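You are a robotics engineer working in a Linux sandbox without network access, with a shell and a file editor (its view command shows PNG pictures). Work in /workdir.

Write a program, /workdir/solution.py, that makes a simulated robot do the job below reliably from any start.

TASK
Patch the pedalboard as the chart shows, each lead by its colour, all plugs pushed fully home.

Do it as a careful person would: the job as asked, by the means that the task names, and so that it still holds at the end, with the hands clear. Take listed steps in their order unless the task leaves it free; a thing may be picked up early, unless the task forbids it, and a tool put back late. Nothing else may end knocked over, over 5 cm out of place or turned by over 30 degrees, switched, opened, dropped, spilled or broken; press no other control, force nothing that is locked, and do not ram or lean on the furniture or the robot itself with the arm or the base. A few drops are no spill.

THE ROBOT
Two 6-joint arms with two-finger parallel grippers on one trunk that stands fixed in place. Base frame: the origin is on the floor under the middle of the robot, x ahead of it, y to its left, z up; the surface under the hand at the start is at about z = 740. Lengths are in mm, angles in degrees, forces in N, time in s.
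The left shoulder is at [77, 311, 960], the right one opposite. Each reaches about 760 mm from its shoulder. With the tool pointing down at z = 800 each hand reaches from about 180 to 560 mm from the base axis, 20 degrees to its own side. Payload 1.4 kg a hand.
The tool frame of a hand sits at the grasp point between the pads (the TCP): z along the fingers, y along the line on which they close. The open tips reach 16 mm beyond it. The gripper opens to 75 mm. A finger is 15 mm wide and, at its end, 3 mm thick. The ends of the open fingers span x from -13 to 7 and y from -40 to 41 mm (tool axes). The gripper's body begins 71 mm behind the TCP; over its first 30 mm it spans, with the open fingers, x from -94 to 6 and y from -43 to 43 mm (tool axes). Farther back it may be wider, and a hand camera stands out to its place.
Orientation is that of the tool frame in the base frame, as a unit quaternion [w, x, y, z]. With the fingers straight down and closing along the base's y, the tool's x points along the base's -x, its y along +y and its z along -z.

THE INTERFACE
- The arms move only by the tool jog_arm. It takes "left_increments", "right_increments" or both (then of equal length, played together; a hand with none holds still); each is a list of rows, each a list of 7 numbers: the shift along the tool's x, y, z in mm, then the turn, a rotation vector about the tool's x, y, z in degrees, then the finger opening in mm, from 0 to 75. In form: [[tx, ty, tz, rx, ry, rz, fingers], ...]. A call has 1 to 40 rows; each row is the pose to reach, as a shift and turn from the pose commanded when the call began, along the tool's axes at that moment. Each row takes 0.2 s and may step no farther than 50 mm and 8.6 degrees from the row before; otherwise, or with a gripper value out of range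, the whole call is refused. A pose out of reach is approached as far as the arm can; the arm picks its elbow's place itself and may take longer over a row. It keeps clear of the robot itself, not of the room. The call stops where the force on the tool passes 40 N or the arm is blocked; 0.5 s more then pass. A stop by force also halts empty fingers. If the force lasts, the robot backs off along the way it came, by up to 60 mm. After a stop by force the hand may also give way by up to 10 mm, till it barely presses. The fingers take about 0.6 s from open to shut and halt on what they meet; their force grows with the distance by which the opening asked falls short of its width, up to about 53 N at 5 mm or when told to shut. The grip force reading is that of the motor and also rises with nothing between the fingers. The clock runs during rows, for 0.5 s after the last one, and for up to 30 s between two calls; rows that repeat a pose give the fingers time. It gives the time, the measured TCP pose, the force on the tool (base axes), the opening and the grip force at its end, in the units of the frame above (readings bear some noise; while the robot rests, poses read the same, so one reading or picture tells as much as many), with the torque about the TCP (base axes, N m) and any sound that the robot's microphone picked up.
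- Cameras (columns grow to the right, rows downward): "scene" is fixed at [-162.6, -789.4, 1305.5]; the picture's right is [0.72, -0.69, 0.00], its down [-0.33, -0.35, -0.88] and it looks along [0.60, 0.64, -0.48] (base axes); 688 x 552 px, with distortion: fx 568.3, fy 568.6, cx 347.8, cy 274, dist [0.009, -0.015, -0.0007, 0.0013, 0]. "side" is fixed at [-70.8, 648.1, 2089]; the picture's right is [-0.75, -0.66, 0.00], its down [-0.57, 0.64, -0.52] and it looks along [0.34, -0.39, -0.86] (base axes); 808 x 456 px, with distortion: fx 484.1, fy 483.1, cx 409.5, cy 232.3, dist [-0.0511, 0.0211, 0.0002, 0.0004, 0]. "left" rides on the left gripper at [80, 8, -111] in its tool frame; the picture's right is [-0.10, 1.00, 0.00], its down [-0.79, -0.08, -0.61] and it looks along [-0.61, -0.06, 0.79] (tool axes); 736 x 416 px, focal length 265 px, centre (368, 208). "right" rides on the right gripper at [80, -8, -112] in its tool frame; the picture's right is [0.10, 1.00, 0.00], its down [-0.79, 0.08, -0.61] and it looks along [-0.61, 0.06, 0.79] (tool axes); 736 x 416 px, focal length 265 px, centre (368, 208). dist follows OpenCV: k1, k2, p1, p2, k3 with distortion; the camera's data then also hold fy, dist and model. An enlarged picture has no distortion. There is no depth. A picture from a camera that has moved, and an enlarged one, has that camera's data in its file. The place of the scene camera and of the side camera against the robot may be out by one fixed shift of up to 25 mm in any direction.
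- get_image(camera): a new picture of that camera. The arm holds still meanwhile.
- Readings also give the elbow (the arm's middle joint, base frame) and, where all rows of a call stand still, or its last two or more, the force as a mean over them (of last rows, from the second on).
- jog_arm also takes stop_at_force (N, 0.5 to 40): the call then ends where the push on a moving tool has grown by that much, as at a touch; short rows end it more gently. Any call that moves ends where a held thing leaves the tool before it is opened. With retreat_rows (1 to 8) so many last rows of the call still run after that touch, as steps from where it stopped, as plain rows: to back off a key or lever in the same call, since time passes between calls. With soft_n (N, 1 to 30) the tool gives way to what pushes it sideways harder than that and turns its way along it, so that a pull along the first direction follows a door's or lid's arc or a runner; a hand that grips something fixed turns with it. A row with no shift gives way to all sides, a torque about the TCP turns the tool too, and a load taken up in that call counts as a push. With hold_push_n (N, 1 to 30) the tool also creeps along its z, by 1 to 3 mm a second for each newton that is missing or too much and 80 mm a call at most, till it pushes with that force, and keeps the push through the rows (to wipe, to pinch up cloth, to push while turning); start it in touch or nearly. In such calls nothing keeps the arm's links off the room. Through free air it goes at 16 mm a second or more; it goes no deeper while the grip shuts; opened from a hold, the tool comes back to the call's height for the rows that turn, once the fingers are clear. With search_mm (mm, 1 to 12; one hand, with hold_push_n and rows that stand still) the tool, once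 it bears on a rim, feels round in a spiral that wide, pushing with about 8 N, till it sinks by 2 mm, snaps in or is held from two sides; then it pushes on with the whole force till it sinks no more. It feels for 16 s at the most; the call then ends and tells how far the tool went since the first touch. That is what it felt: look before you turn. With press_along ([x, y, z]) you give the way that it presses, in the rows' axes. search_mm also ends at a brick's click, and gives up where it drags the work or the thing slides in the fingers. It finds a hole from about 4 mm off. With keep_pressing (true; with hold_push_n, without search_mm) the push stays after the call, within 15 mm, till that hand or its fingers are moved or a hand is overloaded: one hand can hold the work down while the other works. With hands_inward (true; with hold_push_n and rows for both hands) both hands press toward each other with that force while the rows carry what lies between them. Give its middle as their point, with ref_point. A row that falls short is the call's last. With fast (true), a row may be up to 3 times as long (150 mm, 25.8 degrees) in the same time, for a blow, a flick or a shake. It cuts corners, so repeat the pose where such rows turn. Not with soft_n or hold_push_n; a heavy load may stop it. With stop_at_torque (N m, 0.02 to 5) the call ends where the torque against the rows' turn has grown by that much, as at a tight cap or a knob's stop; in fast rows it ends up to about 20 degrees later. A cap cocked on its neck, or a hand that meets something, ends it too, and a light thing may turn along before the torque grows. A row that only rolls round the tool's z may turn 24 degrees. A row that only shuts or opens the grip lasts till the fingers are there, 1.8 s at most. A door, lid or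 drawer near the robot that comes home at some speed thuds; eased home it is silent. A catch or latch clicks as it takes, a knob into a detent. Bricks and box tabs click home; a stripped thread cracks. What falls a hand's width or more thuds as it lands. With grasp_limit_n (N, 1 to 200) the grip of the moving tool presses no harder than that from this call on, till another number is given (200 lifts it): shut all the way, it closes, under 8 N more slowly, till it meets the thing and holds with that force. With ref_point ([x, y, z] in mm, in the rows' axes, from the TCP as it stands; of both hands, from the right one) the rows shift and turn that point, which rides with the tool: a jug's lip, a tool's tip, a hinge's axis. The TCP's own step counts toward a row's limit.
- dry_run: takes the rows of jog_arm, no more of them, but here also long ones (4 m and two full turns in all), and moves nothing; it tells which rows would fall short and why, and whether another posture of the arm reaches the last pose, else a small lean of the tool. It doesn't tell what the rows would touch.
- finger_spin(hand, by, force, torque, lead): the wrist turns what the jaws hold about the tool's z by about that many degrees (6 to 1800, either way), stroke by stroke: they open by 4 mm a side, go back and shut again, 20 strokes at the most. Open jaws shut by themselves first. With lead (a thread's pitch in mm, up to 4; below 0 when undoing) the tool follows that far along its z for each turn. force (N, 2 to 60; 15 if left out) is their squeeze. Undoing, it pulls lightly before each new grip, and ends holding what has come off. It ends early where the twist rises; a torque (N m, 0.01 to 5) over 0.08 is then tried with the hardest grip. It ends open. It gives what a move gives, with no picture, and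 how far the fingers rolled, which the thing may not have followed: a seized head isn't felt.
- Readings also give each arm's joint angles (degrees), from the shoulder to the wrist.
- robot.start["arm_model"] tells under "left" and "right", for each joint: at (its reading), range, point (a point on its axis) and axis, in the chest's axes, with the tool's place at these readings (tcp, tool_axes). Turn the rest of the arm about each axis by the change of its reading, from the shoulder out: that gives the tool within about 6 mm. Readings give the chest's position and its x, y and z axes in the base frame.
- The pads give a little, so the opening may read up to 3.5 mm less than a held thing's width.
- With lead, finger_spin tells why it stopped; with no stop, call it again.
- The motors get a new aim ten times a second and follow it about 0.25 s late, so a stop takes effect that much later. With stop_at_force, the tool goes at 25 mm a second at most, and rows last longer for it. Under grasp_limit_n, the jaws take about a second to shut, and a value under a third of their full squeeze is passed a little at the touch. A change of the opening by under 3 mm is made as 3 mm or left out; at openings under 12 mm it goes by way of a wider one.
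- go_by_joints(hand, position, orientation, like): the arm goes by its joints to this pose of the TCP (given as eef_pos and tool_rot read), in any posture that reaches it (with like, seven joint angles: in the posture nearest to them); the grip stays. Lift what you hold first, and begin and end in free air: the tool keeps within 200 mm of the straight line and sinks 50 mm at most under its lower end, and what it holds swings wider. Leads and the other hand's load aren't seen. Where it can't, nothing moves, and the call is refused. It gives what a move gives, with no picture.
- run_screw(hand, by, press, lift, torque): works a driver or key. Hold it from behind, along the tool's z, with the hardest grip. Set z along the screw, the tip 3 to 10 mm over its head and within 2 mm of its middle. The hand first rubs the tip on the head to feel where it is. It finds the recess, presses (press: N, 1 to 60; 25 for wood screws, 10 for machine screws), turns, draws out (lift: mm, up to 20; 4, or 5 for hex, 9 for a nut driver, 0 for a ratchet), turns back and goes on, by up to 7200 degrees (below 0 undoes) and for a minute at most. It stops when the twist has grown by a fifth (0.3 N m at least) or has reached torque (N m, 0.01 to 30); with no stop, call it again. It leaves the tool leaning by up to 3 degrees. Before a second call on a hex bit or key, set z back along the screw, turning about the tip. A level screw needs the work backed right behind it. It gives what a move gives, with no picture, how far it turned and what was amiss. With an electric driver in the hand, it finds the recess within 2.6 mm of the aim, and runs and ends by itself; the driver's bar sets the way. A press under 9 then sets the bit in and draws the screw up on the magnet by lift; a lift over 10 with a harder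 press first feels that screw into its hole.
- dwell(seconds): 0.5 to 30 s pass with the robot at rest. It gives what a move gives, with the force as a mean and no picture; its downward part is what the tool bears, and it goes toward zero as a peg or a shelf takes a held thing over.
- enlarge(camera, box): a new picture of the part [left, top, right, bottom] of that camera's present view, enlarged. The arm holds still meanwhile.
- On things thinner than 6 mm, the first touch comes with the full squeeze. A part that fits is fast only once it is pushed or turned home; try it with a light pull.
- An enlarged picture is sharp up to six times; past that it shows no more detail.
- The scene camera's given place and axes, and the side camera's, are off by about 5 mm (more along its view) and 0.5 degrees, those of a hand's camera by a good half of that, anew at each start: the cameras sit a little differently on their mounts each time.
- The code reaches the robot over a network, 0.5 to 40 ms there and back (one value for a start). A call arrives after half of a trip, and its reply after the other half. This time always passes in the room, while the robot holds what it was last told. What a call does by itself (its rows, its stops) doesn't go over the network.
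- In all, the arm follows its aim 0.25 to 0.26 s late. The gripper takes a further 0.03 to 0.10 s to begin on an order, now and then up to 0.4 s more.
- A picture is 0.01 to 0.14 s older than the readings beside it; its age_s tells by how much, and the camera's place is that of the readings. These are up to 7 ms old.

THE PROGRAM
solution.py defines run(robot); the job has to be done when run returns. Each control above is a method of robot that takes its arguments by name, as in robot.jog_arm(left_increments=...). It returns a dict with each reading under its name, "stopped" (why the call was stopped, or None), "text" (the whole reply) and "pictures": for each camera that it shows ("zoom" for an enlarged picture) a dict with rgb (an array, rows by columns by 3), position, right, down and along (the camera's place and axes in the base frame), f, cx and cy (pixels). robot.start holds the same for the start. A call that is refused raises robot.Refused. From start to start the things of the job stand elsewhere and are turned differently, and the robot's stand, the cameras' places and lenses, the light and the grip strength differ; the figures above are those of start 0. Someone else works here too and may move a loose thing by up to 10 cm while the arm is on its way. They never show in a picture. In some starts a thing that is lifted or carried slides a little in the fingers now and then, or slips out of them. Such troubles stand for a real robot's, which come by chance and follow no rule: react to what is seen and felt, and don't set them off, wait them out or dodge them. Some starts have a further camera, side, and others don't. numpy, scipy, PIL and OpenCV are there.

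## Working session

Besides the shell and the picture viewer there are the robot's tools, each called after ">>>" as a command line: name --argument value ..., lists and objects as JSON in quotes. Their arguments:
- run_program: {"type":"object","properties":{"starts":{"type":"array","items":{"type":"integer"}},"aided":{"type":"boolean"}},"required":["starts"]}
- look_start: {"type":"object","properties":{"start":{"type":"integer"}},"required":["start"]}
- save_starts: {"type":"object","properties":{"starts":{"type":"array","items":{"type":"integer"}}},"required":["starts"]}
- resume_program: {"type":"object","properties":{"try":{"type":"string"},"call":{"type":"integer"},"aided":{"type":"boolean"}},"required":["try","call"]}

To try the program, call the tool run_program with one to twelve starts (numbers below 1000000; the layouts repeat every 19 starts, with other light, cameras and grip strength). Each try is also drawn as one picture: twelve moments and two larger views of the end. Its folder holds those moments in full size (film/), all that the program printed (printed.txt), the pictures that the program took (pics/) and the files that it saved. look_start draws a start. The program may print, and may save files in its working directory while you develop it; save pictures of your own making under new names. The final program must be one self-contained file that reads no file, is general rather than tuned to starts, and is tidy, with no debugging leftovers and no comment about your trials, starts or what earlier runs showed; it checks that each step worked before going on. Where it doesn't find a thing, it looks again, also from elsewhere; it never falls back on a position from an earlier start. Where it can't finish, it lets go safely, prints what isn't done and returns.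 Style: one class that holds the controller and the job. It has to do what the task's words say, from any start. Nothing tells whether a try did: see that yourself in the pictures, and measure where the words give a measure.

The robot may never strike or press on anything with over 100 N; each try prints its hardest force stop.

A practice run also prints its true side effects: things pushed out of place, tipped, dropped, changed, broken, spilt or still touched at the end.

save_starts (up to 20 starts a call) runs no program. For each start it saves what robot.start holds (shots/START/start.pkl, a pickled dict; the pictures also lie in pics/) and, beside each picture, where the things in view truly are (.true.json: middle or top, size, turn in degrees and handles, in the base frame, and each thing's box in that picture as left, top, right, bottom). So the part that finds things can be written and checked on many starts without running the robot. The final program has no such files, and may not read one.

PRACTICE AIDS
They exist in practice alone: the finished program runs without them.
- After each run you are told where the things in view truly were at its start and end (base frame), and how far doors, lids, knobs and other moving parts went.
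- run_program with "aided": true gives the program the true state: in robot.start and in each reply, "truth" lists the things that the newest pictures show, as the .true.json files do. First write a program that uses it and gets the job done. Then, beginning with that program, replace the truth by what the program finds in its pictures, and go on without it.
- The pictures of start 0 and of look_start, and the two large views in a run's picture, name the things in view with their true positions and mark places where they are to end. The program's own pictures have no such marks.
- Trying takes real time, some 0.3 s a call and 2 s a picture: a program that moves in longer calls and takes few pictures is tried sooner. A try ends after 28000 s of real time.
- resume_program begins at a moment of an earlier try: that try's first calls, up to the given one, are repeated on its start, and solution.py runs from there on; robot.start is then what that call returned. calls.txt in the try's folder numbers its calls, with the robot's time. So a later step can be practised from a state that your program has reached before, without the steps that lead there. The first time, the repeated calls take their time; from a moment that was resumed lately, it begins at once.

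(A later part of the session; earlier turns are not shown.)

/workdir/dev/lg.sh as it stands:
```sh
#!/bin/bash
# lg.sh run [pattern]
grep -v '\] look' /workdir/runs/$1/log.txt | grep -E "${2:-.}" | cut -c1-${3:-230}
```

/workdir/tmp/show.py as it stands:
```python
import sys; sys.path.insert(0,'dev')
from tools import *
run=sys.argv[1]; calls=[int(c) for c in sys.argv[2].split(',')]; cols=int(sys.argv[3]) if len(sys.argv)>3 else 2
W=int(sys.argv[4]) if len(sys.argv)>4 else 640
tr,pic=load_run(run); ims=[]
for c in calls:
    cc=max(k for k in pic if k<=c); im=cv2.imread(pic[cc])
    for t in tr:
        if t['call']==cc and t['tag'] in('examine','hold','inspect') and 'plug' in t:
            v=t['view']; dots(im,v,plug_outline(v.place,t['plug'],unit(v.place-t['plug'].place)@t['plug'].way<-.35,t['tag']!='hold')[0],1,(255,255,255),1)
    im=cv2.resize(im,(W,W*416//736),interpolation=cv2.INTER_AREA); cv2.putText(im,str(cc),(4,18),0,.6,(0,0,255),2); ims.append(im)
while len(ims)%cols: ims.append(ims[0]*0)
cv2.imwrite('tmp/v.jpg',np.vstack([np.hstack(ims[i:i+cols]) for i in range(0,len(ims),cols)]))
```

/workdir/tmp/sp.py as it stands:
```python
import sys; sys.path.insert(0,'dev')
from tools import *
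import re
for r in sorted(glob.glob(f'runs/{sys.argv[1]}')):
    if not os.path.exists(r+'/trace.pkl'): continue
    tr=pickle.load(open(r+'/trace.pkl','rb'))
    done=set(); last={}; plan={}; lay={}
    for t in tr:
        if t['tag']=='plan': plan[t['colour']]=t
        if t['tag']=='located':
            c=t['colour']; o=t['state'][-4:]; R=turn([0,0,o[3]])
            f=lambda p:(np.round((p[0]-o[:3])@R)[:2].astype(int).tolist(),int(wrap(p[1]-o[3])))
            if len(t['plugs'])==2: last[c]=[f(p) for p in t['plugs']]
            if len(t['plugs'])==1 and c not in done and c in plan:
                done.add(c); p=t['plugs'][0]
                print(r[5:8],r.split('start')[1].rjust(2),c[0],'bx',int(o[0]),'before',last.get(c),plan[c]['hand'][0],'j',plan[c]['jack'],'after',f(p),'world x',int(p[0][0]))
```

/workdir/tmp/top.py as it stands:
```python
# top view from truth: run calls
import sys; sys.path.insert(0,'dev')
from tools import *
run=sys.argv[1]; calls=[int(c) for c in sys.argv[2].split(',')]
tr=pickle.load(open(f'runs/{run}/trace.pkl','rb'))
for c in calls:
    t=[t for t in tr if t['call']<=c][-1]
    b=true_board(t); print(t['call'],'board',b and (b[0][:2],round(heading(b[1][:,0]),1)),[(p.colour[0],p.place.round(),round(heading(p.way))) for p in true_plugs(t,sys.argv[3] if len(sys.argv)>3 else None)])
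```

>>> run_program --starts '[2,5,8,10,13,18,28,22,30,35]' --aided true

```text
start 2: the program ran to its end; ended at 1401 s after 1703 calls; force stops 0; side effects: none; picture: runs/035_start2/film.png
truly, at the start (base frame, mm): red pedal lead middle [378.0, 569.0, 743.0]; red patch plug middle [275.0, 529.0, 747.0], turned -58.0 degrees; red patch plug middle [297.0, 493.0, 747.0], turned -58.0 degrees; yellow pedal lead middle [454.0, -501.0, 743.0]; yellow patch plug middle [364.0, -434.0, 747.0], turned -116.0 degrees; yellow patch plug middle [347.0, -472.0, 747.0], turned -116.0 degrees; green pedal lead middle [520.0, -572.0, 745.0]; green patch plug middle [411.0, -554.0, 747.0], turned -91.0 degrees; green patch plug middle [410.0, -592.0, 747.0], turned -89.0 degrees; blue pedal lead middle [587.0, 494.0, 743.0]; blue patch plug middle [479.0, 468.0, 747.0], turned -66.0 degrees; blue patch plug middle [497.0, 430.0, 747.0], turned -66.0 degrees; pedalboard middle [447.0, -43.0, 789.0], turned -105.0 degrees; patching work board middle [432.0, -39.0, 751.0], turned -105.0 degrees
truly, at the end (base frame, mm): red pedal lead middle [326.0, 112.0, 766.0]; red patch plug middle [414.0, 38.0, 787.0], turned 75.0 degrees; red patch plug middle [440.0, 134.0, 787.0], turned 75.0 degrees; yellow pedal lead middle [286.0, -45.0, 775.0]; yellow patch plug middle [362.0, -155.0, 787.0], turned 74.0 degrees; yellow patch plug middle [404.0, -1.0, 787.0], turned 75.0 degrees; green pedal lead middle [270.0, -95.0, 773.0]; green patch plug middle [351.0, -193.0, 787.0], turned 74.0 degrees; green patch plug middle [388.0, -58.0, 787.0], turned 75.0 degrees; blue pedal lead middle [322.0, 21.0, 771.0]; blue patch plug middle [430.0, 96.0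, 787.0], turned 76.0 degrees; blue patch plug middle [377.0, -97.0, 787.0], turned 75.0 degrees
truly, parts that move: teal box left front ear turns from 90 (shut) to 0 (open) degrees: -0 at the start, -0 to -0 on the way, -0 at the end; teal box front wall turns from 90 (shut) to 0 (open) degrees: -0 at the start, -0 to -0 on the way, -0 at the end; teal box inner wall turns from 90 (shut) to 0 (open) degrees: 0 at the start, 0 to 0 on the way, 0 at the end; teal box left side turns from 90 (shut) to 0 (open) degrees: 0 at the start, 0 to 0 on the way, 0 at the end
All four leads are patched and their plugs are home.

start 5: the program ran to its end; ended at 1703 s after 2016 calls; force stops 0; side effects: none; picture: runs/035_start5/film.png
truly, at the start (base frame, mm): red pedal lead middle [394.0, 434.0, 743.0]; red patch plug middle [310.0, 507.0, 747.0], turned -120.0 degrees; red patch plug middle [289.0, 470.0, 747.0], turned -120.0 degrees; yellow pedal lead middle [601.0, -411.0, 743.0]; yellow patch plug middle [497.0, -371.0, 747.0], turned -100.0 degrees; yellow patch plug middle [490.0, -412.0, 747.0], turned -100.0 degrees; green pedal lead middle [436.0, -496.0, 743.0]; green patch plug middle [330.0, -462.0, 747.0], turned -97.0 degrees; green patch plug middle [325.0, -504.0, 747.0], turned -97.0 degrees; blue pedal lead middle [640.0, 505.0, 743.0]; blue patch plug middle [533.0, 473.0, 747.0], turned -63.0 degrees; blue patch plug middle [552.0, 436.0, 747.0], turned -63.0 degrees
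truly, at the end (base frame, mm): red pedal lead middle [294.0, 111.0, 772.0]; red patch plug middle [392.0, 47.0, 787.0], turned 82.0 degrees; red patch plug middle [407.0, 146.0, 787.0], turned 82.0 degrees; yellow pedal lead middle [277.0, -59.0, 764.0]; yellow patch plug middle [364.0, -151.0, 787.0], turned 82.0 degrees; yellow patch plug middle [387.0, 7.0, 787.0], turned 82.0 degrees; green pedal lead middle [268.0, -104.0, 766.0]; green patch plug middle [358.0, -190.0, 787.0], turned 81.0 degrees; green patch plug middle [378.0, -52.0, 787.0], turned 82.0 degrees; blue pedal lead middle [309.0, 27.0, 764.0]; blue patch plug middle [401.0, 106.0, 787.0], turned 82.0 degrees; blue patch plug middle [372.0, -91.0, 787.0], turned 81.0 degrees
truly, parts that move: teal box right side turns from 90 (shut) to 0 (open) degrees: 0 at the start, 0 to 0 on the way, 0 at the end; teal box right back ear turns from 90 (shut) to 0 (open) degrees: 0 at the start, 0 to 0 on the way, 0 at the end; teal box right front ear turns from 90 (shut) to 0 (open) degrees: -0 at the start, -0 to -0 on the way, -0 at the end
All four leads are patched and their plugs are home.

start 8: the program crashed; ended at 1668 s after 2300 calls; force stops 0; side effects: none; picture: runs/035_start8/film.png
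truly, at the start (base frame, mm): red pedal lead middle [591.0, 554.0, 743.0]; red patch plug middle [493.0, 607.0, 747.0], turned -107.0 degrees; red patch plug middle [480.0, 567.0, 747.0], turned -107.0 degrees; yellow pedal lead middle [612.0, -329.0, 743.0]; yellow patch plug middle [508.0, -289.0, 747.0], turned -100.0 degrees; yellow patch plug middle [500.0, -330.0, 747.0], turned -100.0 degrees; green pedal lead middle [491.0, -431.0, 743.0]; green patch plug middle [380.0, -442.0, 747.0], turned -73.0 degrees; green patch plug middle [393.0, -482.0, 747.0], turned -73.0 degrees; blue pedal lead middle [452.0, 461.0, 743.0]; blue patch plug middle [355.0, 514.0, 747.0], turned -108.0 degrees; blue patch plug middle [342.0, 475.0, 747.0], turned -108.0 degrees
truly, at the end (base frame, mm): red pedal lead middle [292.0, 111.0, 765.0]; red patch plug middle [397.0, 64.0, 787.0], turned 91.0 degrees; red patch plug middle [396.0, 164.0, 787.0], turned 92.0 degrees; yellow pedal lead middle [313.0, -61.0, 771.0]; yellow patch plug middle [398.0, 24.0, 787.0], turned 92.0 degrees; yellow patch plug middle [400.0, -135.0, 787.0], turned 90.0 degrees; green pedal lead middle [295.0, -102.0, 776.0]; green patch plug middle [401.0, -175.0, 787.0], turned 90.0 degrees; green patch plug middle [399.0, -36.0, 787.0], turned 91.0 degrees; blue pedal lead middle [307.0, 30.0, 763.0]; blue patch plug middle [399.0, -75.0, 787.0], turned 91.0 degrees; blue patch plug middle [396.0, 124.0, 787.0], turned 91.0 degrees; pedalboard middle [457.0, -5.0, 789.0], turned -89.0 degrees; patching work board middle [442.0, -5.0, 751.0], turned -89.0 degrees; ukulele kit leaflet middle [554.0, -23.0, 558.0], turned -90.0 degrees; teal box left front ear middle [366.0, -268.0, 426.0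], turned to -0.0 degrees (shut 90.0, open 0.0)
truly, parts that move: teal box left front ear turns from 90 (shut) to 0 (open) degrees: -0 at the start, -0 to -0 on the way, -0 at the end; teal box left side turns from 90 (shut) to 0 (open) degrees: 0 at the start, 0 to 0 on the way, 0 at the end; teal box inner wall turns from 90 (shut) to 0 (open) degrees: 0 at the start, 0 to 0 on the way, 0 at the end; teal box wall top turns from 90 (shut) to 0 (open) degrees: -0 at the start, -0 to -0 on the way, -0 at the end; teal box front wall turns from 90 (shut) to 0 (open) degrees: -0 at the start, -0 to -0 on the way, -0 at the end; teal box right front ear turns from 90 (shut) to 0 (open) degrees: -0 at the start, -0 to -0 on the way, -0 at the end; teal box right side turns from 90 (shut) to 0 (open) degrees: 0 at the start, 0 to 0 on the way, 0 at the end
Traceback (most recent call last):
  File "solution.py", line 1915, in run
    try: d.run()
         ~~~~~^^
  File "solution.py", line 1844, in run
    self.park(arm)
    ~~~~~~~~~^^^^^
  File "solution.py", line 1039, in park
    arm.parked = any(self.travel(arm, *pose) for _ in range(2)) or self.go_by_joints(arm, inverse(arm, *pose))
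                 ~~~^^^^^^^^^^^^^^^^^^^^^^^^^^^^^^^^^^^^^^^^^^^
  File "solution.py", line 1039, in <genexpr>
    arm.parked = any(self.travel(arm, *pose) for _ in range(2)) or self.go_by_joints(arm, inverse(arm, *pose))
                     ~~~~~~~~~~~^^^^^^^^^^^^
  File "solution.py", line 1018, in travel
    return path is not None and self.follow(arm, path, 35)
                                ~~~~~~~~~~~^^^^^^^^^^^^^^^
  File "solution.py", line 876, in follow
    if not self.sweep((arm, self.orders_for(arm, path)), pace=pace):
           ~~~~~~~~~~^^^^^^^^^^^^^^^^^^^^^^^^^^^^^^^^^^^^^^^^^^^^^^
  File "solution.py", line 862, in sweep
    return self.rehearse(*tracks) and self.send(*tracks)
           ~~~~~~~~~~~~~^^^^^^^^^
  File "solution.py", line 806, in rehearse
    reply = self.robot.dry_run(**{arm.hand + "_increments": rows_for(arm, np.array(orders)[picks]) for arm, orders in tracks})
  File "solution.py", line 1904, in f
    if s.calls>getattr(s,'cap',1e9): raise RuntimeError('call cap')
                                     ^^^^^^^^^^^^^^^^^^^^^^^^^^^^^^
RuntimeError: call cap

start 10: the program ran to its end; ended at 1548 s after 1813 calls; force stops 0; side effects: none; picture: runs/035_start10/film.png
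truly, at the start (base frame, mm): red pedal lead middle [390.0, 301.0, 743.0]; red patch plug middle [290.0, 350.0, 747.0], turned -105.0 degrees; red patch plug middle [279.0, 309.0, 747.0], turned -105.0 degrees; yellow pedal lead middle [400.0, -595.0, 752.0]; yellow patch plug middle [309.0, -532.0, 747.0], turned -115.0 degrees; yellow patch plug middle [292.0, -570.0, 747.0], turned -115.0 degrees; green pedal lead middle [487.0, -566.0, 743.0]; green patch plug middle [378.0, -589.0, 747.0], turned -68.0 degrees; green patch plug middle [394.0, -627.0, 747.0], turned -68.0 degrees; blue pedal lead middle [597.0, 310.0, 743.0]; blue patch plug middle [505.0, 373.0, 747.0], turned -113.0 degrees; blue patch plug middle [488.0, 334.0, 747.0], turned -113.0 degrees; pedalboard middle [451.0, -112.0, 789.0], turned -86.0 degrees; patching work board middle [436.0, -113.0, 751.0], turned -86.0 degrees
truly, at the end (base frame, mm): red pedal lead middle [287.0, -6.0, 767.0]; red patch plug middle [395.0, -46.0, 787.0], turned 94.0 degrees; red patch plug middle [388.0, 54.0, 787.0], turned 94.0 degrees; yellow pedal lead middle [304.0, -175.0, 767.0]; yellow patch plug middle [408.0, -245.0, 787.0], turned 94.0 degrees; yellow patch plug middle [397.0, -86.0, 787.0], turned 94.0 degrees; green pedal lead middle [304.0, -220.0, 766.0]; green patch plug middle [411.0, -285.0, 787.0], turned 94.0 degrees; green patch plug middle [402.0, -146.0, 787.0], turned 94.0 degrees; blue pedal lead middle [336.0, -108.0, 778.0]; blue patch plug middle [390.0, 14.0, 787.0], turned -85.0 degrees; blue patch plug middle [404.0, -185.0, 787.0], turned 93.0 degrees; pedalboard middle [458.0, -112.0, 789.0], turned -86.0 degrees
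All four leads are patched and their plugs are home.

start 13: the program ran to its end; ended at 1569 s after 1862 calls; force stops 0; side effects: none; picture: runs/035_start13/film.png
truly, at the start (base frame, mm): red pedal lead middle [388.0, 526.0, 743.0]; red patch plug middle [279.0, 501.0, 747.0], turned -66.0 degrees; red patch plug middle [296.0, 463.0, 747.0], turned -66.0 degrees; yellow pedal lead middle [516.0, -444.0, 743.0]; yellow patch plug middle [405.0, -446.0, 747.0], turned -78.0 degrees; yellow patch plug middle [413.0, -487.0, 747.0], turned -78.0 degrees; green pedal lead middle [469.0, -560.0, 743.0]; green patch plug middle [359.0, -546.0, 747.0], turned -86.0 degrees; green patch plug middle [362.0, -587.0, 747.0], turned -87.0 degrees; blue pedal lead middle [600.0, 413.0, 743.0]; blue patch plug middle [498.0, 455.0, 747.0], turned -102.0 degrees; blue patch plug middle [489.0, 414.0, 747.0], turned -102.0 degrees; pedalboard middle [478.0, 54.0, 789.0], turned -80.0 degrees; patching work board middle [464.0, 52.0, 751.0], turned -80.0 degrees
truly, at the end (base frame, mm): red pedal lead middle [305.0, 145.0, 764.0]; red patch plug middle [416.0, 115.0, 787.0], turned 99.0 degrees; red patch plug middle [399.0, 214.0, 787.0], turned 100.0 degrees; yellow pedal lead middle [347.0, -21.0, 774.0]; yellow patch plug middle [423.0, 75.0, 787.0], turned 100.0 degrees; yellow patch plug middle [449.0, -82.0, 787.0], turned 99.0 degrees; green pedal lead middle [357.0, -66.0, 771.0]; green patch plug middle [433.0, 16.0, 787.0], turned 100.0 degrees; green patch plug middle [456.0, -121.0, 787.0], turned 99.0 degrees; blue pedal lead middle [332.0, 63.0, 763.0]; blue patch plug middle [439.0, -23.0, 787.0], turned 99.0 degrees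; blue patch plug middle [406.0, 174.0, 787.0], turned 100.0 degrees
All four leads are patched and their plugs are home.

start 18: the program ran to its end; ended at 1617 s after 1882 calls; force stops 0; side effects: none; picture: runs/035_start18/film.png
truly, at the start (base frame, mm): red pedal lead middle [426.0, 575.0, 743.0]; red patch plug middle [315.0, 565.0, 747.0], turned -74.0 degrees; red patch plug middle [327.0, 524.0, 747.0], turned -74.0 degrees; yellow pedal lead middle [398.0, -450.0, 743.0]; yellow patch plug middle [287.0, -442.0, 747.0], turned -83.0 degrees; yellow patch plug middle [292.0, -484.0, 747.0], turned -83.0 degrees; green pedal lead middle [507.0, -591.0, 743.0]; green patch plug middle [408.0, -540.0, 747.0], turned -106.0 degrees; green patch plug middle [396.0, -581.0, 747.0], turned -106.0 degrees; blue pedal lead middle [581.0, 477.0, 743.0]; blue patch plug middle [485.0, 423.0, 747.0], turned -50.0 degrees; blue patch plug middle [511.0, 391.0, 747.0], turned -50.0 degrees
truly, at the end (base frame, mm): red pedal lead middle [273.0, 54.0, 765.0]; red patch plug middle [382.0, 17.0, 787.0], turned 96.0 degrees; red patch plug middle [372.0, 117.0, 787.0], turned 96.0 degrees; yellow pedal lead middle [294.0, -111.0, 765.0]; yellow patch plug middle [402.0, -181.0, 787.0], turned 95.0 degrees; yellow patch plug middle [386.0, -23.0, 787.0], turned 96.0 degrees; green pedal lead middle [297.0, -160.0, 766.0]; green patch plug middle [406.0, -221.0, 787.0], turned 95.0 degrees; green patch plug middle [392.0, -82.0, 787.0], turned 96.0 degrees; blue pedal lead middle [294.0, -32.0, 765.0]; blue patch plug middle [396.0, -122.0, 787.0], turned 95.0 degrees; blue patch plug middle [376.0, 77.0, 787.0], turned 96.0 degrees
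truly, parts that move: teal box right front ear turns from 90 (shut) to 0 (open) degrees: -0 at the start, -0 to -0 on the way, -0 at the end; teal box right side turns from 90 (shut) to 0 (open) degrees: 0 at the start, 0 to 0 on the way, 0 at the end; teal box right back ear turns from 90 (shut) to 0 (open) degrees: 0 at the start, 0 to 0 on the way, 0 at the end
All four leads are patched and their plugs are home.

start 28: the program crashed; ended at 1420 s after 2300 calls; force stops 0; side effects: none; picture: runs/035_start28/film.png
truly, at the start (base frame, mm): red pedal lead middle [407.0, 406.0, 743.0]; red patch plug middle [297.0, 392.0, 747.0], turned -72.0 degrees; red patch plug middle [310.0, 352.0, 747.0], turned -72.0 degrees; yellow pedal lead middle [421.0, -446.0, 743.0]; yellow patch plug middle [319.0, -491.0, 747.0], turned -55.0 degrees; yellow patch plug middle [343.0, -525.0, 747.0], turned -55.0 degrees; green pedal lead middle [541.0, -568.0, 743.0]; green patch plug middle [430.0, -578.0, 747.0], turned -74.0 degrees; green patch plug middle [442.0, -618.0, 747.0], turned -74.0 degrees; blue pedal lead middle [599.0, 395.0, 743.0]; blue patch plug middle [488.0, 390.0, 747.0], turned -77.0 degrees; blue patch plug middle [498.0, 349.0, 747.0], turned -77.0 degrees; pedalboard middle [462.0, -53.0, 789.0], turned -81.0 degrees; patching work board middle [447.0, -55.0, 751.0], turned -81.0 degrees
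truly, at the end (base frame, mm): red pedal lead middle [293.0, 203.0, 765.0]; red patch plug middle [382.0, 107.0, 787.0], turned -81.0 degrees; red patch plug middle [192.0, 335.0, 747.0], turned 32.0 degrees; yellow pedal lead middle [318.0, -127.0, 764.0]; yellow patch plug middle [427.0, -189.0, 787.0], turned 99.0 degrees; yellow patch plug middle [403.0, -32.0, 787.0], turned 99.0 degrees; green pedal lead middle [323.0, -173.0, 766.0]; green patch plug middle [434.0, -229.0, 787.0], turned 99.0 degrees; green patch plug middle [413.0, -91.0, 787.0], turned 99.0 degrees; blue pedal lead middle [244.0, 33.0, 764.0]; blue patch plug middle [135.0, 128.0, 749.0], turned 45.0 degrees; blue patch plug middle [388.0, 68.0, 787.0], turned -82.0 degrees
truly, parts that move: teal box right lid wing turns from 90 (shut) to 0 (open) degrees: 0 at the start, 0 to 0 on the way, 0 at the end; teal box lid turns from 90 (shut) to 0 (open) degrees: 0 at the start, 0 to 0 on the way, 0 at the end
Traceback (most recent call last):
  File "solution.py", line 1915, in run
    try: d.run()
         ~~~~~^^
  File "solution.py", line 1842, in run
    missing = self.work()
  File "solution.py", line 1831, in work
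    self.patch(waiting.pop(0), waiting)
    ~~~~~~~~~~^^^^^^^^^^^^^^^^^^^^^^^^^
  File "solution.py", line 1799, in patch
    elif not (self.advance(plugs, jacks, choosy=True) or self.tug(colour) or self.advance(plugs, jacks, choosy=False)):
                                                         ~~~~~~~~^^^^^^^^
  File "solution.py", line 1486, in tug
    grasp = self.cable_grasp(colour)
  File "solution.py", line 1480, in cable_grasp
    and self.can_get_to(arm, tool, axes)):
        ~~~~~~~~~~~~~~~^^^^^^^^^^^^^^^^^
  File "solution.py", line 1022, in can_get_to
    return self.route(self.take_turn(arm.hand), place, axes) is not None
           ~~~~~~~~~~^^^^^^^^^^^^^^^^^^^^^^^^^^^^^^^^^^^^^^^
  File "solution.py", line 1001, in route
    path = self.through(arm, poses)
  File "solution.py", line 938, in through
    return path if self.rehearse((arm, self.orders_for(arm, path))) else None
                   ~~~~~~~~~~~~~^^^^^^^^^^^^^^^^^^^^^^^^^^^^^^^^^^^
  File "solution.py", line 806, in rehearse
    reply = self.robot.dry_run(**{arm.hand + "_increments": rows_for(arm, np.array(orders)[picks]) for arm, orders in tracks})
  File "solution.py", line 1904, in f
    if s.calls>getattr(s,'cap',1e9): raise RuntimeError('call cap')
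                                     ^^^^^^^^^^^^^^^^^^^^^^^^^^^^^^
RuntimeError: call cap

start 22: the program ran to its end; ended at 1528 s after 1772 calls; force stops 0; side effects: none; picture: runs/035_start22/film.png
truly, at the start (base frame, mm): red pedal lead middle [526.0, 519.0, 744.0]; red patch plug middle [422.0, 558.0, 747.0], turned -100.0 degrees; red patch plug middle [415.0, 517.0, 748.0], turned -100.0 degrees; yellow pedal lead middle [600.0, -340.0, 743.0]; yellow patch plug middle [490.0, -355.0, 747.0], turned -71.0 degrees; yellow patch plug middle [503.0, -395.0, 747.0], turned -71.0 degrees; green pedal lead middle [387.0, -512.0, 743.0]; green patch plug middle [286.0, -468.0, 747.0], turned -102.0 degrees; green patch plug middle [276.0, -509.0, 747.0], turned -103.0 degrees; blue pedal lead middle [406.0, 495.0, 743.0]; blue patch plug middle [299.0, 465.0, 747.0], turned -64.0 degrees; blue patch plug middle [318.0, 428.0, 747.0], turned -64.0 degrees; pedalboard middle [478.0, -53.0, 789.0], turned -86.0 degrees; patching work board middle [463.0, -54.0, 751.0], turned -86.0 degrees
truly, at the end (base frame, mm): red pedal lead middle [316.0, 54.0, 764.0]; red patch plug middle [423.0, 13.0, 787.0], turned 93.0 degrees; red patch plug middle [416.0, 112.0, 787.0], turned 94.0 degrees; yellow pedal lead middle [331.0, -112.0, 764.0]; yellow patch plug middle [436.0, -186.0, 787.0], turned 93.0 degrees; yellow patch plug middle [425.0, -27.0, 787.0], turned 94.0 degrees; green pedal lead middle [332.0, -161.0, 765.0]; green patch plug middle [438.0, -226.0, 787.0], turned 93.0 degrees; green patch plug middle [429.0, -87.0, 787.0], turned 94.0 degrees; blue pedal lead middle [334.0, -27.0, 763.0]; blue patch plug middle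 [432.0, -127.0, 787.0], turned 93.0 degrees; blue patch plug middle [419.0, 73.0, 787.0], turned 94.0 degrees
truly, parts that move: teal box back wall turns from 90 (shut) to 0 (open) degrees: -0 at the start, -0 to -0 on the way, -0 at the end; teal box inner wall turns from 90 (shut) to 0 (open) degrees: 0 at the start, 0 to 0 on the way, 0 at the end; teal box front wall turns from 90 (shut) to 0 (open) degrees: -0 at the start, -0 to -0 on the way, -0 at the end; teal box right front ear turns from 90 (shut) to 0 (open) degrees: -0 at the start, -0 to -0 on the way, -0 at the end; teal box right side turns from 90 (shut) to 0 (open) degrees: 0 at the start, 0 to 0 on the way, 0 at the end
All four leads are patched and their plugs are home.

start 30: the program ran to its end; ended at 1743 s after 2147 calls; force stops 0; side effects: none; picture: runs/035_start30/film.png
truly, at the start (base frame, mm): red pedal lead middle [385.0, 565.0, 743.0]; red patch plug middle [281.0, 527.0, 747.0], turned -59.0 degrees; red patch plug middle [303.0, 491.0, 747.0], turned -59.0 degrees; yellow pedal lead middle [601.0, -432.0, 743.0]; yellow patch plug middle [490.0, -429.0, 747.0], turned -80.0 degrees; yellow patch plug middle [497.0, -471.0, 747.0], turned -81.0 degrees; green pedal lead middle [374.0, -577.0, 743.0]; green patch plug middle [292.0, -501.0, 747.0], turned -122.0 degrees; green patch plug middle [270.0, -537.0, 747.0], turned -122.0 degrees; blue pedal lead middle [607.0, 448.0, 743.0]; blue patch plug middle [496.0, 444.0, 747.0], turned -77.0 degrees; blue patch plug middle [506.0, 403.0, 747.0], turned -78.0 degrees
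truly, at the end (base frame, mm): red pedal lead middle [297.0, 139.0, 766.0]; red patch plug middle [392.0, 75.0, 787.0], turned 80.0 degrees; red patch plug middle [408.0, 173.0, 787.0], turned 81.0 degrees; yellow pedal lead middle [275.0, -29.0, 763.0]; yellow patch plug middle [360.0, -123.0, 787.0], turned 80.0 degrees; yellow patch plug middle [386.0, 35.0, 787.0], turned 81.0 degrees; green pedal lead middle [277.0, -75.0, 776.0]; green patch plug middle [376.0, -24.0, 787.0], turned 81.0 degrees; green patch plug middle [353.0, -162.0, 787.0], turned 80.0 degrees; blue pedal lead middle [297.0, 56.0, 763.0]; blue patch plug middle [369.0, -63.0, 787.0], turned 80.0 degrees; blue patch plug middle [401.0, 134.0, 787.0], turned 81.0 degrees
All four leads are patched and their plugs are home.

start 35: the program crashed; ended at 1889 s after 2300 calls; force stops 0; side effects: none; picture: runs/035_start35/film.png
truly, at the start (base frame, mm): red pedal lead middle [526.0, 573.0, 743.0]; red patch plug middle [415.0, 563.0, 747.0], turned -74.0 degrees; red patch plug middle [427.0, 522.0, 747.0], turned -74.0 degrees; yellow pedal lead middle [406.0, -552.0, 749.0]; yellow patch plug middle [323.0, -479.0, 747.0], turned -121.0 degrees; yellow patch plug middle [302.0, -515.0, 747.0], turned -121.0 degrees; green pedal lead middle [539.0, -515.0, 743.0]; green patch plug middle [431.0, -537.0, 747.0], turned -68.0 degrees; green patch plug middle [446.0, -576.0, 747.0], turned -68.0 degrees; blue pedal lead middle [519.0, 494.0, 743.0]; blue patch plug middle [411.0, 469.0, 747.0], turned -66.0 degrees; blue patch plug middle [428.0, 430.0, 747.0], turned -66.0 degrees
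truly, at the end (base frame, mm): red pedal lead middle [255.0, 71.0, 765.0]; red patch plug middle [365.0, 36.0, 787.0], turned 96.0 degrees; red patch plug middle [352.0, 134.0, 787.0], turned 97.0 degrees; yellow pedal lead middle [276.0, -91.0, 777.0]; yellow patch plug middle [388.0, -163.0, 787.0], turned 96.0 degrees; yellow patch plug middle [369.0, -4.0, 787.0], turned 97.0 degrees; green pedal lead middle [280.0, -142.0, 776.0]; green patch plug middle [393.0, -203.0, 787.0], turned 96.0 degrees; green patch plug middle [376.0, -64.0, 787.0], turned 97.0 degrees; blue pedal lead middle [284.0, -14.0, 771.0]; blue patch plug middle [358.0, 95.0, 787.0], turned 98.0 degrees; blue patch plug middle [381.0, -103.0, 787.0], turned 96.0 degrees; pedalboard middle [431.0, -27.0, 789.0], turned -83.0 degrees; patching work board middle [416.0, -29.0, 751.0], turned -83.0 degrees
Traceback (most recent call last):
  File "solution.py", line 1915, in run
    try: d.run()
         ~~~~~^^
  File "solution.py", line 1842, in run
    missing = self.work()
  File "solution.py", line 1833, in work
    self.check_jacks([jack, jack + 1])
    ~~~~~~~~~~~~~~~~^^^^^^^^^^^^^^^^^^
  File "solution.py", line 1653, in check_jacks
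    missed, views = [jack for jack in missed if not self.inspect(arm, jack)], views + 1
                                                    ~~~~~~~~~~~~^^^^^^^^^^^
  File "solution.py", line 1635, in inspect
    view = self.look_at(arm, self.from_board(JACKS[jack] - [20, 0, 0]), 110)
  File "solution.py", line 718, in look_at
    return self.look(arm, project(camera, place), np.clip(zoom, 1.2, 6))
           ~~~~~~~~~^^^^^^^^^^^^^^^^^^^^^^^^^^^^^^^^^^^^^^^^^^^^^^^^^^^^
  File "solution.py", line 1874, in look
    v=super().look(arm,*a,**k); s.trace('look',hand=arm.hand,view=v); return v
  File "solution.py", line 711, in look
    picture = self.robot.enlarge(camera=arm.hand, box=box)["pictures"]["zoom"]
              ~~~~~~~~~~~~~~~~~~^^^^^^^^^^^^^^^^^^^^^^^^^^
  File "solution.py", line 1904, in f
    if s.calls>getattr(s,'cap',1e9): raise RuntimeError('call cap')
                                     ^^^^^^^^^^^^^^^^^^^^^^^^^^^^^^
RuntimeError: call cap
```

```bash
cd /workdir && python3 tmp/sum.py '035_*' | sed -E 's/( j[0-9]=-?[0-9]+\??){8}/ [check]/'
```

```text
== 035_start10 guess guess 
   55:L-b n2 pick-w13 lay 
   176:L-b n2 plan(l,14,j1) pick+w13 aa eee Dl 21! j1=0 
   335:L-b n1 pick-w13 stage 
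   430:L-b n1 plan(r,24,j5) pick+w13 aaa eee Dr 23! j5=-0 
   587:L-y n2 pick-w13 lay 
   703:L-y n2 plan(r,24,j3) pick+w13 aaa eee Dr 25! j3=-0 
   851:L-y n1 plan(r,24,j6) pick+w13 aa eee Dr 25! j6=-0 
   979:L-g n2 pick-w13 lay 
   1093:L-g n2 plan(r,24,j4) pick+w13 aa eee Dr 27! j4=-1 
   1244:L-g n1 plan(r,24,j7) pick+w13 aa eee Dr 23 1353:STOP 25! j7=-1 
   1368:L-r n2 pick-w13 lay 
   1485:L-r n2 plan(l,24,j2) pick+w13 aa eee Dl 25! j2=-1 
   1627:L-r n1 plan(l,24,j0) pick+w13 aaaa eee Dl 25! [check] j7=-1
== 035_start13 guess 
   72:L-b n2 pick-w13 lay 
   188:L-b n2 plan(l,24,j5) pick+w13 aaaa eee Dl j5=12 330:PH5 j5=13 Dr 29 385:STOP 31 389:STOP 32! j5=1 
   404:L-b n1 plan(l,24,j1) pick+w13 aa eee Dl 27! j1=-0 
   528:L-y n2 pick-w13 lay 
   646:L-y n2 plan(r,24,j6) pick+w13 aa eee Dr 23! j6=-0 
   790:L-y n1 plan(l,37,j3) 
   816:L-y n1 plan(r,24,j3) pick+w13 aaa eee Dr 23! j3=-0 
   974:L-g n2 pick-w13 lay 
   1094:L-g n2 plan(r,24,j7) pick+w13 aaa eee Dr 25! j7=0 
   1241:L-g n1 pick-w13 stage 
   1316:L-g n1 plan(r,24,j4) pick+w13 aa eee Dr 21! j4=-0 
   1459:L-r n2 pick-w13 lay 
   1565:L-r n2 plan(l,24,j2) pick+w12 aaa eee Dl 27! j2=-0 
   1694:L-r n1 plan(l,24,j0) pick+w13 aaa eee Dl 27! [check] j7=-0
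== 035_start18 guess 
   51:L-b n2 pick-w13 lay 
   158:L-b n2 plan(l,24,j5) pick+w12 aaa eee Dl j5=12 310:PH5 j5=13 Dr 29 356:STOP 31 360:STOP 32 364:STOP 33 368:STOP 34 j5=5 383:PH5 j5=5 Dl 21! j5=0 
   441:L-b n1 plan(r,24,j1) pick+w12 aa eee Dr j1=12 539:PH1 j1=12 Dl 34 j1=4 613:PH1 j1=4 Dl 21! j1=0 
   665:L-y n2 pick-w13 lay 
   785:L-y n2 plan(r,24,j3) pick+w13 aaaa eee Dr 25! j3=-0 
   938:L-y n1 plan(r,24,j6) pick+w12 aa eee Dr 23! j6=-0 
   1063:L-g n2 pick-w13 lay 
   1171:L-g n2 plan(r,24,j4) pick+w12 aa eee Dr 25! j4=-0 
   1301:L-g n1 plan(r,24,j7) pick+w13 aaa eee Dr 23! j7=-1 
   1441:L-r n2 pick-w13 lay 
   1553:L-r n2 plan(l,24,j2) x pick+w12 aaaa eee Dl 25! j2=-0 
   1721:L-r n1 plan(l,18,j0) pick+w12 aa eee Dl 23! [check] j7=-1
== 035_start2 guess 
   57:L-b n2 pick-w13 lay 
   176:L-b n2 plan(l,24,j1) pick+w13 aaa eee Dl 25! j1=-1 
   321:L-b n1 plan(l,24,j5) pick+w13 aaa eee Dl 25! j5=-0 
   488:L-y n2 pick-w13 lay 
   600:L-y n2 plan(r,24,j3) pick+w13 aaa eee Dr 23! j3=-1 
   756:L-y n1 plan(r,18,j6) pick+w13 aaa eee Dr 25! j6=-0 
   889:L-g n2 pick-w13 lay 
   1007:L-g n2 plan(r,24,j4) pick+w13 aaaa eee Dr 23! j4=-1 
   1161:L-g n1 plan(r,18,j7) pick+w13 aa eee Dr 23! j7=-1 
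   1281:L-r n2 pick-w13 lay 
   1409:L-r n2 plan(l,24,j2) pick+w13 aa eee Dl 23! j2=-0 
   1546:L-r n1 plan(l,24,j0) pick+w13 aa eee Dl 23! [check] j7=-1
== 035_start22 guess 
   49:L-b n2 pick-w13 lay 
   158:L-b n2 plan(l,24,j5) pick+w13 222:HELD 231:HELD aa eee Dl 34 j5=11 324:PH5 j5=12 Dr 34 j5=12 379:PH5 j5=12 Dl 34! j5=1 
   442:L-b n1 plan(l,30,j1) pick+w13 aaaa eee Dl 27! j1=-0 
   583:L-y n2 pick-w13 lay 
   703:L-y n2 plan(r,24,j3) pick+w13 aa eee Dr 25! j3=0 
   836:L-y n1 plan(r,24,j6) pick+w13 aaaa eee Dr 23! j6=-0 
   983:L-g n2 pick-w13 lay 
   1097:L-g n2 plan(r,24,j4) pick+w13 aa eee Dr 23! j4=-0 
   1220:L-g n1 plan(r,24,j7) pick+w13 aaa eee Dr 23! j7=-0 
   1354:L-r n2 pick-w13 lay 
   1466:L-r n2 plan(l,24,j2) pick+w13 aa eee Dl 23! j2=-0 
   1601:L-r n1 plan(l,24,j0) pick+w13 aaa eee Dl 25! [check] j7=-0
== 035_start28 guess 
   49:L-b n2 pick-w13 lay 
   162:L-b n2 plan(l,14,j1) pick+w13 aaa eee Dl 25! j1=-0 
   305:L-b n0 
   749:L-y n2 pick-w13 lay 
   861:L-y n2 plan(r,24,j3) pick+w13 aa eee Dr 23! j3=-0 
   995:L-y n1 plan(r,24,j6) pick+w13 aaa eee Dr 23! j6=0 
   1125:L-g n2 pick-w13 lay 
   1235:L-g n2 plan(r,24,j4) pick+w13 aa eee Dr 21! j4=-0 
   1368:L-g n1 plan(r,24,j7) pick+w13 aa eee Dr 23 1481:STOP 25 1485:STOP 27 1489:STOP 29 1493:STOP 31! j7=-0 
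   1508:L-r n2 pick-w13 lay 
   1616:L-r n2 plan(l,18,j0) pick+w13P aa eee Dl 25! j0=-1 
   1755:L-r n1 noway noway [check] 
   1861:L-b n0 TUG w0.0 
   2147:L-b n0
== 035_start30 guess 
   51:L-b n2 pick-w13 lay 
   162:L-b n2 plan(l,18,j5) pick+w12 227:HELD aaaa eee Dl j5=13 329:PH5 j5=13 343:PH5 j5=13 Dl 388:STOP 27! j5=0 
   410:L-b n1 plan(l,14,j1) 
   425:L-b n1 plan(l,18,j1) pick+w13 aaaa eee Dl j1=14 549:PH1 j1=15 Dl 29 595:STOP 31 599:STOP 32 603:STOP 33 607:STOP 34 j1=11 622:PH1 j1=11 Dl 29 669:STOP 31 673:STOP 32 677:STOP 33 681:STOP 34 j1=3 696:PH1 j1=4 Dl 21! j1=1 
   752:L-y n2 pick-w12 lay 
   864:L-y n2 plan(r,24,j3) pick+w12 aaa eee Dr 27! j3=-0 
   1025:L-y n1 plan(r,18,j6) pick+w13 aaaa eee Dr 29! j6=-0 
   1175:L-g n2 x pick-w13 lay 
   1281:L-g n2 x pick-w12 lay 
   1394:L-g n2 plan(r,18,j4) pick+w13 aa eee Dr 25! j4=-0 
   1547:L-g noway noway n1 plan(r,14,j7) pick+w13 aa eee Dr 29! j7=-0 
   1694:L-r n2 pick-w13 lay 
   1810:L-r n2 plan(l,24,j2) pick+w12 aaa eee aa eee Dl 23! j2=-0 
   1973:L-r n1 plan(l,24,j0) pick+w12 aa eee Dl 23! [check] j7=-0
== 035_start35 guess 
   49:L-b n2 pick-w13 lay 
   162:L-b n2 plan(l,14,j1) pick+w13 aaa eee Dl 25! j1=-0 
   319:L-b n1 plan(l,14,j5) 
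   368:L-b n1 TUG w3.9 
   432:L-b n1 
   453:L-b n1 
   473:L-b n1 TUG w3.9 
   556:L-b n1 pick+w13 stage 
   612:L-b n1 plan(l,18,j5) pick+w13 aaa eee Dl j5=12 761:PH5 j5=13 Dr 31 820:STOP 32 824:STOP 33 828:STOP 34 j5=5 843:PH5 j5=4 Dl 21! j5=1 
   891:L-y n2 pick-w13 lay 
   995:L-y n2 plan(r,18,j3) pick+w13 aaaa eee Dr 34 j3=12 1156:PH3 j3=14 Dl 27! j3=1 
   1220:L-y n1 pick-w13 stage 
   1280:L-y n1 plan(r,24,j6) pick+w13 aa eee Dr 25 1401:STOP 27 1405:STOP 29! j6=1 
   1420:L-g n2 pick-w13 lay 
   1536:L-g n2 plan(r,18,j4) pick+w13 aa eee Dr 21 1656:STOP 1657:REFUSED 1658:REFUSED 1658:['left hand out of reach, approache 23 1660:STOP 25! j4=-1 
   1676:L-g n1 plan(r,24,j7) pick+w13 aa eee Dr 23! j7=-0 
   1800:L-r n2 pick-w13 lay 
   1906:L-r n2 plan(l,18,j2) pick+w13 aa eee Dl 23! j2=-0 
   2033:L-r n1 plan(r,18,j0) pick+w13 aaa eee Dr j0=13 2149:PH0 j0=13 Dl 29 2203:STOP 31 2207:STOP 32 2211:STOP 33 2215:STOP 34 j0=10 2230:PH0 j0=10 Dl 23! j0=0 j0=0
== 035_start5 guess 
   49:L-b n2 pick-w13 lay 
   164:L-b n2 plan(l,18,j5) pick+w13 228:HELD 237:HELD 246:HELD aaaa e 312:HELD stage guess 
   361:L-b n2 plan(l,24,j5) pick+w13 aaa e aaaa eee Dl 27! j5=-0 
   573:L-b n1 
   597:L-b x n0 TUG w4.0 
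   694:L-b n1 plan(r,24,j1) pick+w13 aaa eee Dr j1=11 830:PH1 j1=10 Dl 25! j1=0 
   885:L-y n2 pick-w13 lay 
   1003:L-y n2 plan(r,24,j3) pick+w13 aaaa eee Dr 25! j3=-0 
   1175:L-y n1 plan(r,18,j6) pick+w13 aa eee Dr 25! j6=-0 
   1314:L-g n2 pick-w13 lay 
   1422:L-g n2 plan(r,24,j4) pick+w13 aa eee Dr 25! j4=-1 
   1558:L-g n1 plan(r,18,j7) pick+w13 aaa eee Dr 23! j7=-0 
   1691:L-r n2 plan(l,18,j2) pick+w13 aaa eee Dl 23! j2=-1 
   1855:L-r n1 plan(l,24,j0) pick+w13 aa eee Dl 23! [check] j7=-0
== 035_start8 guess 
   49:L-b n2 pick-w13 lay 
   162:L-b n2 plan(l,18,j5) pick+w13 222:HELD aaa eee Dl j5=12 322:PH5 j5=12 Dr 34 j5=4 389:PH5 j5=4 Dl 21! j5=1 
   447:L-b n1 plan(l,24,j1) pick+w13 aa eee Dl 25! j1=-0 
   570:L-y n2 pick-w13 lay 
   682:L-y n2 plan(r,24,j6) pick+w13 aa eee Dr 27 812:STOP 29! j6=0 
   827:L-y n1 TUG w4.0 
   1290:L-y n1 plan(r,18,j3) pick+w13 aaaa eee Dr 29! j3=-0 
   1461:L-g n2 pick-w13 lay 
   1575:L-g n2 plan(r,24,j4) pick+w13 aaaa eee Dr 23! j4=0 
   1729:L-g n1 plan(r,24,j7) pick+w13 aaa eee Dr 27! j7=-1 
   1875:L-r n2 pick-w13 lay 
   1999:L-r n2 plan(l,24,j2) pick+w13 aa eee Dl 25! j2=-0 
   2139:L-r n1 plan(l,24,j0) pick+w13 aaa eee Dl 27! [check] j7=-0
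```

```bash
cd /workdir && python3 tmp/sp.py '035_*' | sort -k3,3 -s | grep -E " (b|r) bx"; dev/lg.sh 035_start28 'located|plan|lay |picked|tug' 200 | awk -F'[][]' '$2<760 || $2>1500'; python3 tmp/top.py 035_start28 60,170,200,230,310 blue;  python3 tmp/top.py 035_start28 1520,1630,1660,1700,1770 red
```

```text
035 10 b bx 457 before [([-85, 275], 118), ([-141, 62], -142)] l j 1 after ([-230, 213], 103) world x 221
035 13 b bx 491 before [([-147, 102], -95), ([3, 248], 1)] l j 5 after ([-147, 38], 32) world x 340
035 18 b bx 448 before [([-154, 149], -96), ([14, 316], 9)] l j 5 after ([-155, 76], 56) world x 284
035  2 b bx 458 before [([-113, 211], 97), ([-167, 32], -127)] l j 1 after ([-135, 273], 47) world x 389
035 22 b bx 483 before [([-22, 251], 7), ([-173, 83], -89)] l j 5 after ([-144, 79], 20) world x 333
035 30 b bx 422 before [([-160, 79], -80), ([-44, 283], 23)] l j 5 after ([-148, 103], 44) world x 292
035 35 b bx 423 before [([142, 421], 102), ([104, 256], -130)] l j 1 after ([-102, 250], 24) world x 290
035  5 b bx 434 before [([-129, 197], -27), ([-151, 231], 64)] l j 5 after ([-119, -27], 108) world x 313
035  8 b bx 433 before [([-144, 75], -74), ([-68, 295], 29)] l j 5 after ([-132, 148], 56) world x 299
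035 10 r bx 464 before [([-157, 224], -92), ([-9, 385], 6)] l j 2 after ([-137, 212], 48) world x 321
035 13 r bx 497 before [([-6, 392], 8), ([-152, 226], -88)] l j 2 after ([-142, 203], 48) world x 315
035 18 r bx 456 before [([-156, 204], -94), ([-13, 387], 14)] l j 2 after ([-136, 207], 49) world x 294
035  2 r bx 463 before [([-163, 221], -64), ([-127, 444], 40)] l j 2 after ([-171, 226], 62) world x 347
035 22 r bx 488 before [([-12, 394], 3), ([-145, 235], -84)] l j 2 after ([-135, 216], 49) world x 336
035 28 r bx 476 before [([-25, 289], 82), ([-162, 85], -142)] l j 0 after ([-209, 416], 113) world x 200
035 30 r bx 429 before [([-166, 225], -68), ([-106, 449], 37)] l j 2 after ([-167, 227], 60) world x 300
035 35 r bx 427 before [([-20, 426], 11), ([-144, 245], -84)] l j 2 after ([-143, 218], 52) world x 257
035  5 r bx 438 before [([-217, 475], 157), ([-200, 514], 157)] l j 2 after ([-217, 235], 81) world x 256
035  8 r bx 439 before [([-164, 222], -79), ([-52, 408], 18)] l j 2 after ([-147, 221], 54) world x 289
[58] located colour=blue plugs=[(array([510., 358., 748.]), -167), (array([501., 399., 747.]), -166)] over=set()
[83] picked w=13.0 F=[-0.8 -1.2  2.3] place=[ 1.79 -0.   11.29] way=[ 0.94  0.   -0.34] sense=-1 lean=20 pinned=False
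[89] lay touch=[390.   340.01 747.07] way=-105.0
[169] located colour=blue plugs=[(array([400., 248., 752.]), 90), (array([299.,  13., 748.]), -150)] over=set()
[170] plan hand=left colour=blue lean=14 jack=1
[190] picked w=12.7 F=[ 2.5 -0.9  3. ] place=[-3.73 -0.   11.99] way=[-0.97  0.    0.24] sense=1 lean=14 pinned=False
[379] located colour=blue plugs=[] over=set()
[759] located colour=yellow plugs=[(array([ 337., -483.,  750.]), -145), (array([ 359., -516.,  754.]), -146)] over=set()
[1518] located colour=red plugs=[(array([309., 401., 751.]), -161), (array([324., 362., 747.]), -161)] over=set()
[1541] picked w=13.0 F=[-1.7  0.   2.9] place=[ 1.89 -0.    9.97] way=[ 0.94  0.   -0.35] sense=-1 lean=20 pinned=False
[1547] lay touch=[390.   341.26 747.07] way=-105.0
[1623] located colour=red plugs=[(array([403., 232., 753.]), 92), (array([302.,   8., 752.]), -133)] over=set()
[1624] plan hand=left colour=red lean=18 jack=0
[1642] picked w=12.7 F=[ 0.3 -0.6  4. ] place=[-4.72 -0.   12.26] way=[-0.95  0.    0.31] sense=1 lean=18 pinned=True
[1780] located colour=red plugs=[(array([200., 327., 749.]), 123)] over=set()
[1926] located colour=blue plugs=[] over=set()
[2131] tug hand=left place=[214.   -33.25 744.  ] yaw=-55.56 loose=109.87
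[2143] tugging w=0.0
[2220] located colour=blue plugs=[] over=set()
58 board None [('b', array([499., 393., 747.]), -167), ('b', array([509., 352., 747.]), -167)]
170 board (array([462., -53.]), np.float64(9.0)) [('b', array([272.,  -4., 747.]), 31), ('b', array([396., 269., 749.]), -82)]
190 board (array([462., -53.]), np.float64(9.0)) [('b', array([272.,  -5., 747.]), 31), ('b', array([396., 269., 749.]), -82)]
230 board (array([462., -53.]), np.float64(9.0)) [('b', array([124., 110., 747.]), -40), ('b', array([354.,  64., 786.]), -171)]
305 board (array([463., -53.]), np.float64(9.0)) [('b', array([126., 112., 747.]), -40), ('b', array([396.,  69., 787.]), -171)]
1518 board None [('r', array([308., 395., 747.]), -162), ('r', array([321., 355., 747.]), -162)]
1629 board (array([466., -52.]), np.float64(9.0)) [('r', array([278., -14., 750.]), 34), ('r', array([399., 251., 750.]), -79)]
1642 board (array([466., -52.]), np.float64(9.0)) [('r', array([278., -14., 750.]), 34), ('r', array([399., 251., 750.]), -79)]
1696 board (array([466., -52.]), np.float64(9.0)) [('r', array([352., 102., 787.]), -172), ('r', array([186., 345., 747.]), -58)]
1763 board (array([466., -52.]), np.float64(9.0)) [('r', array([393., 109., 787.]), -171), ('r', array([186., 345., 747.]), -58)]
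```

```bash
cd /workdir && grep "\] look" runs/035_start28/log.txt | awk -F'[][]' '($2>=160 && $2<=360)||($2>1612&&$2<1800) {printf "%s ",$2}'; python3 tmp/show.py 035_start28 168,225,312,1622,1680,1765 2 560
```

```text
167 168 169 175 183 187 220 221 230 231 237 238 247 248 279 304 305 313 321 325 329 336 340 344 348 352 356 360 1621 1622 1623 1629 1635 1639 1685 1686 1695 1696 1702 1703 1729 1754 1755 1763 1771 1775 1779 1780 
```

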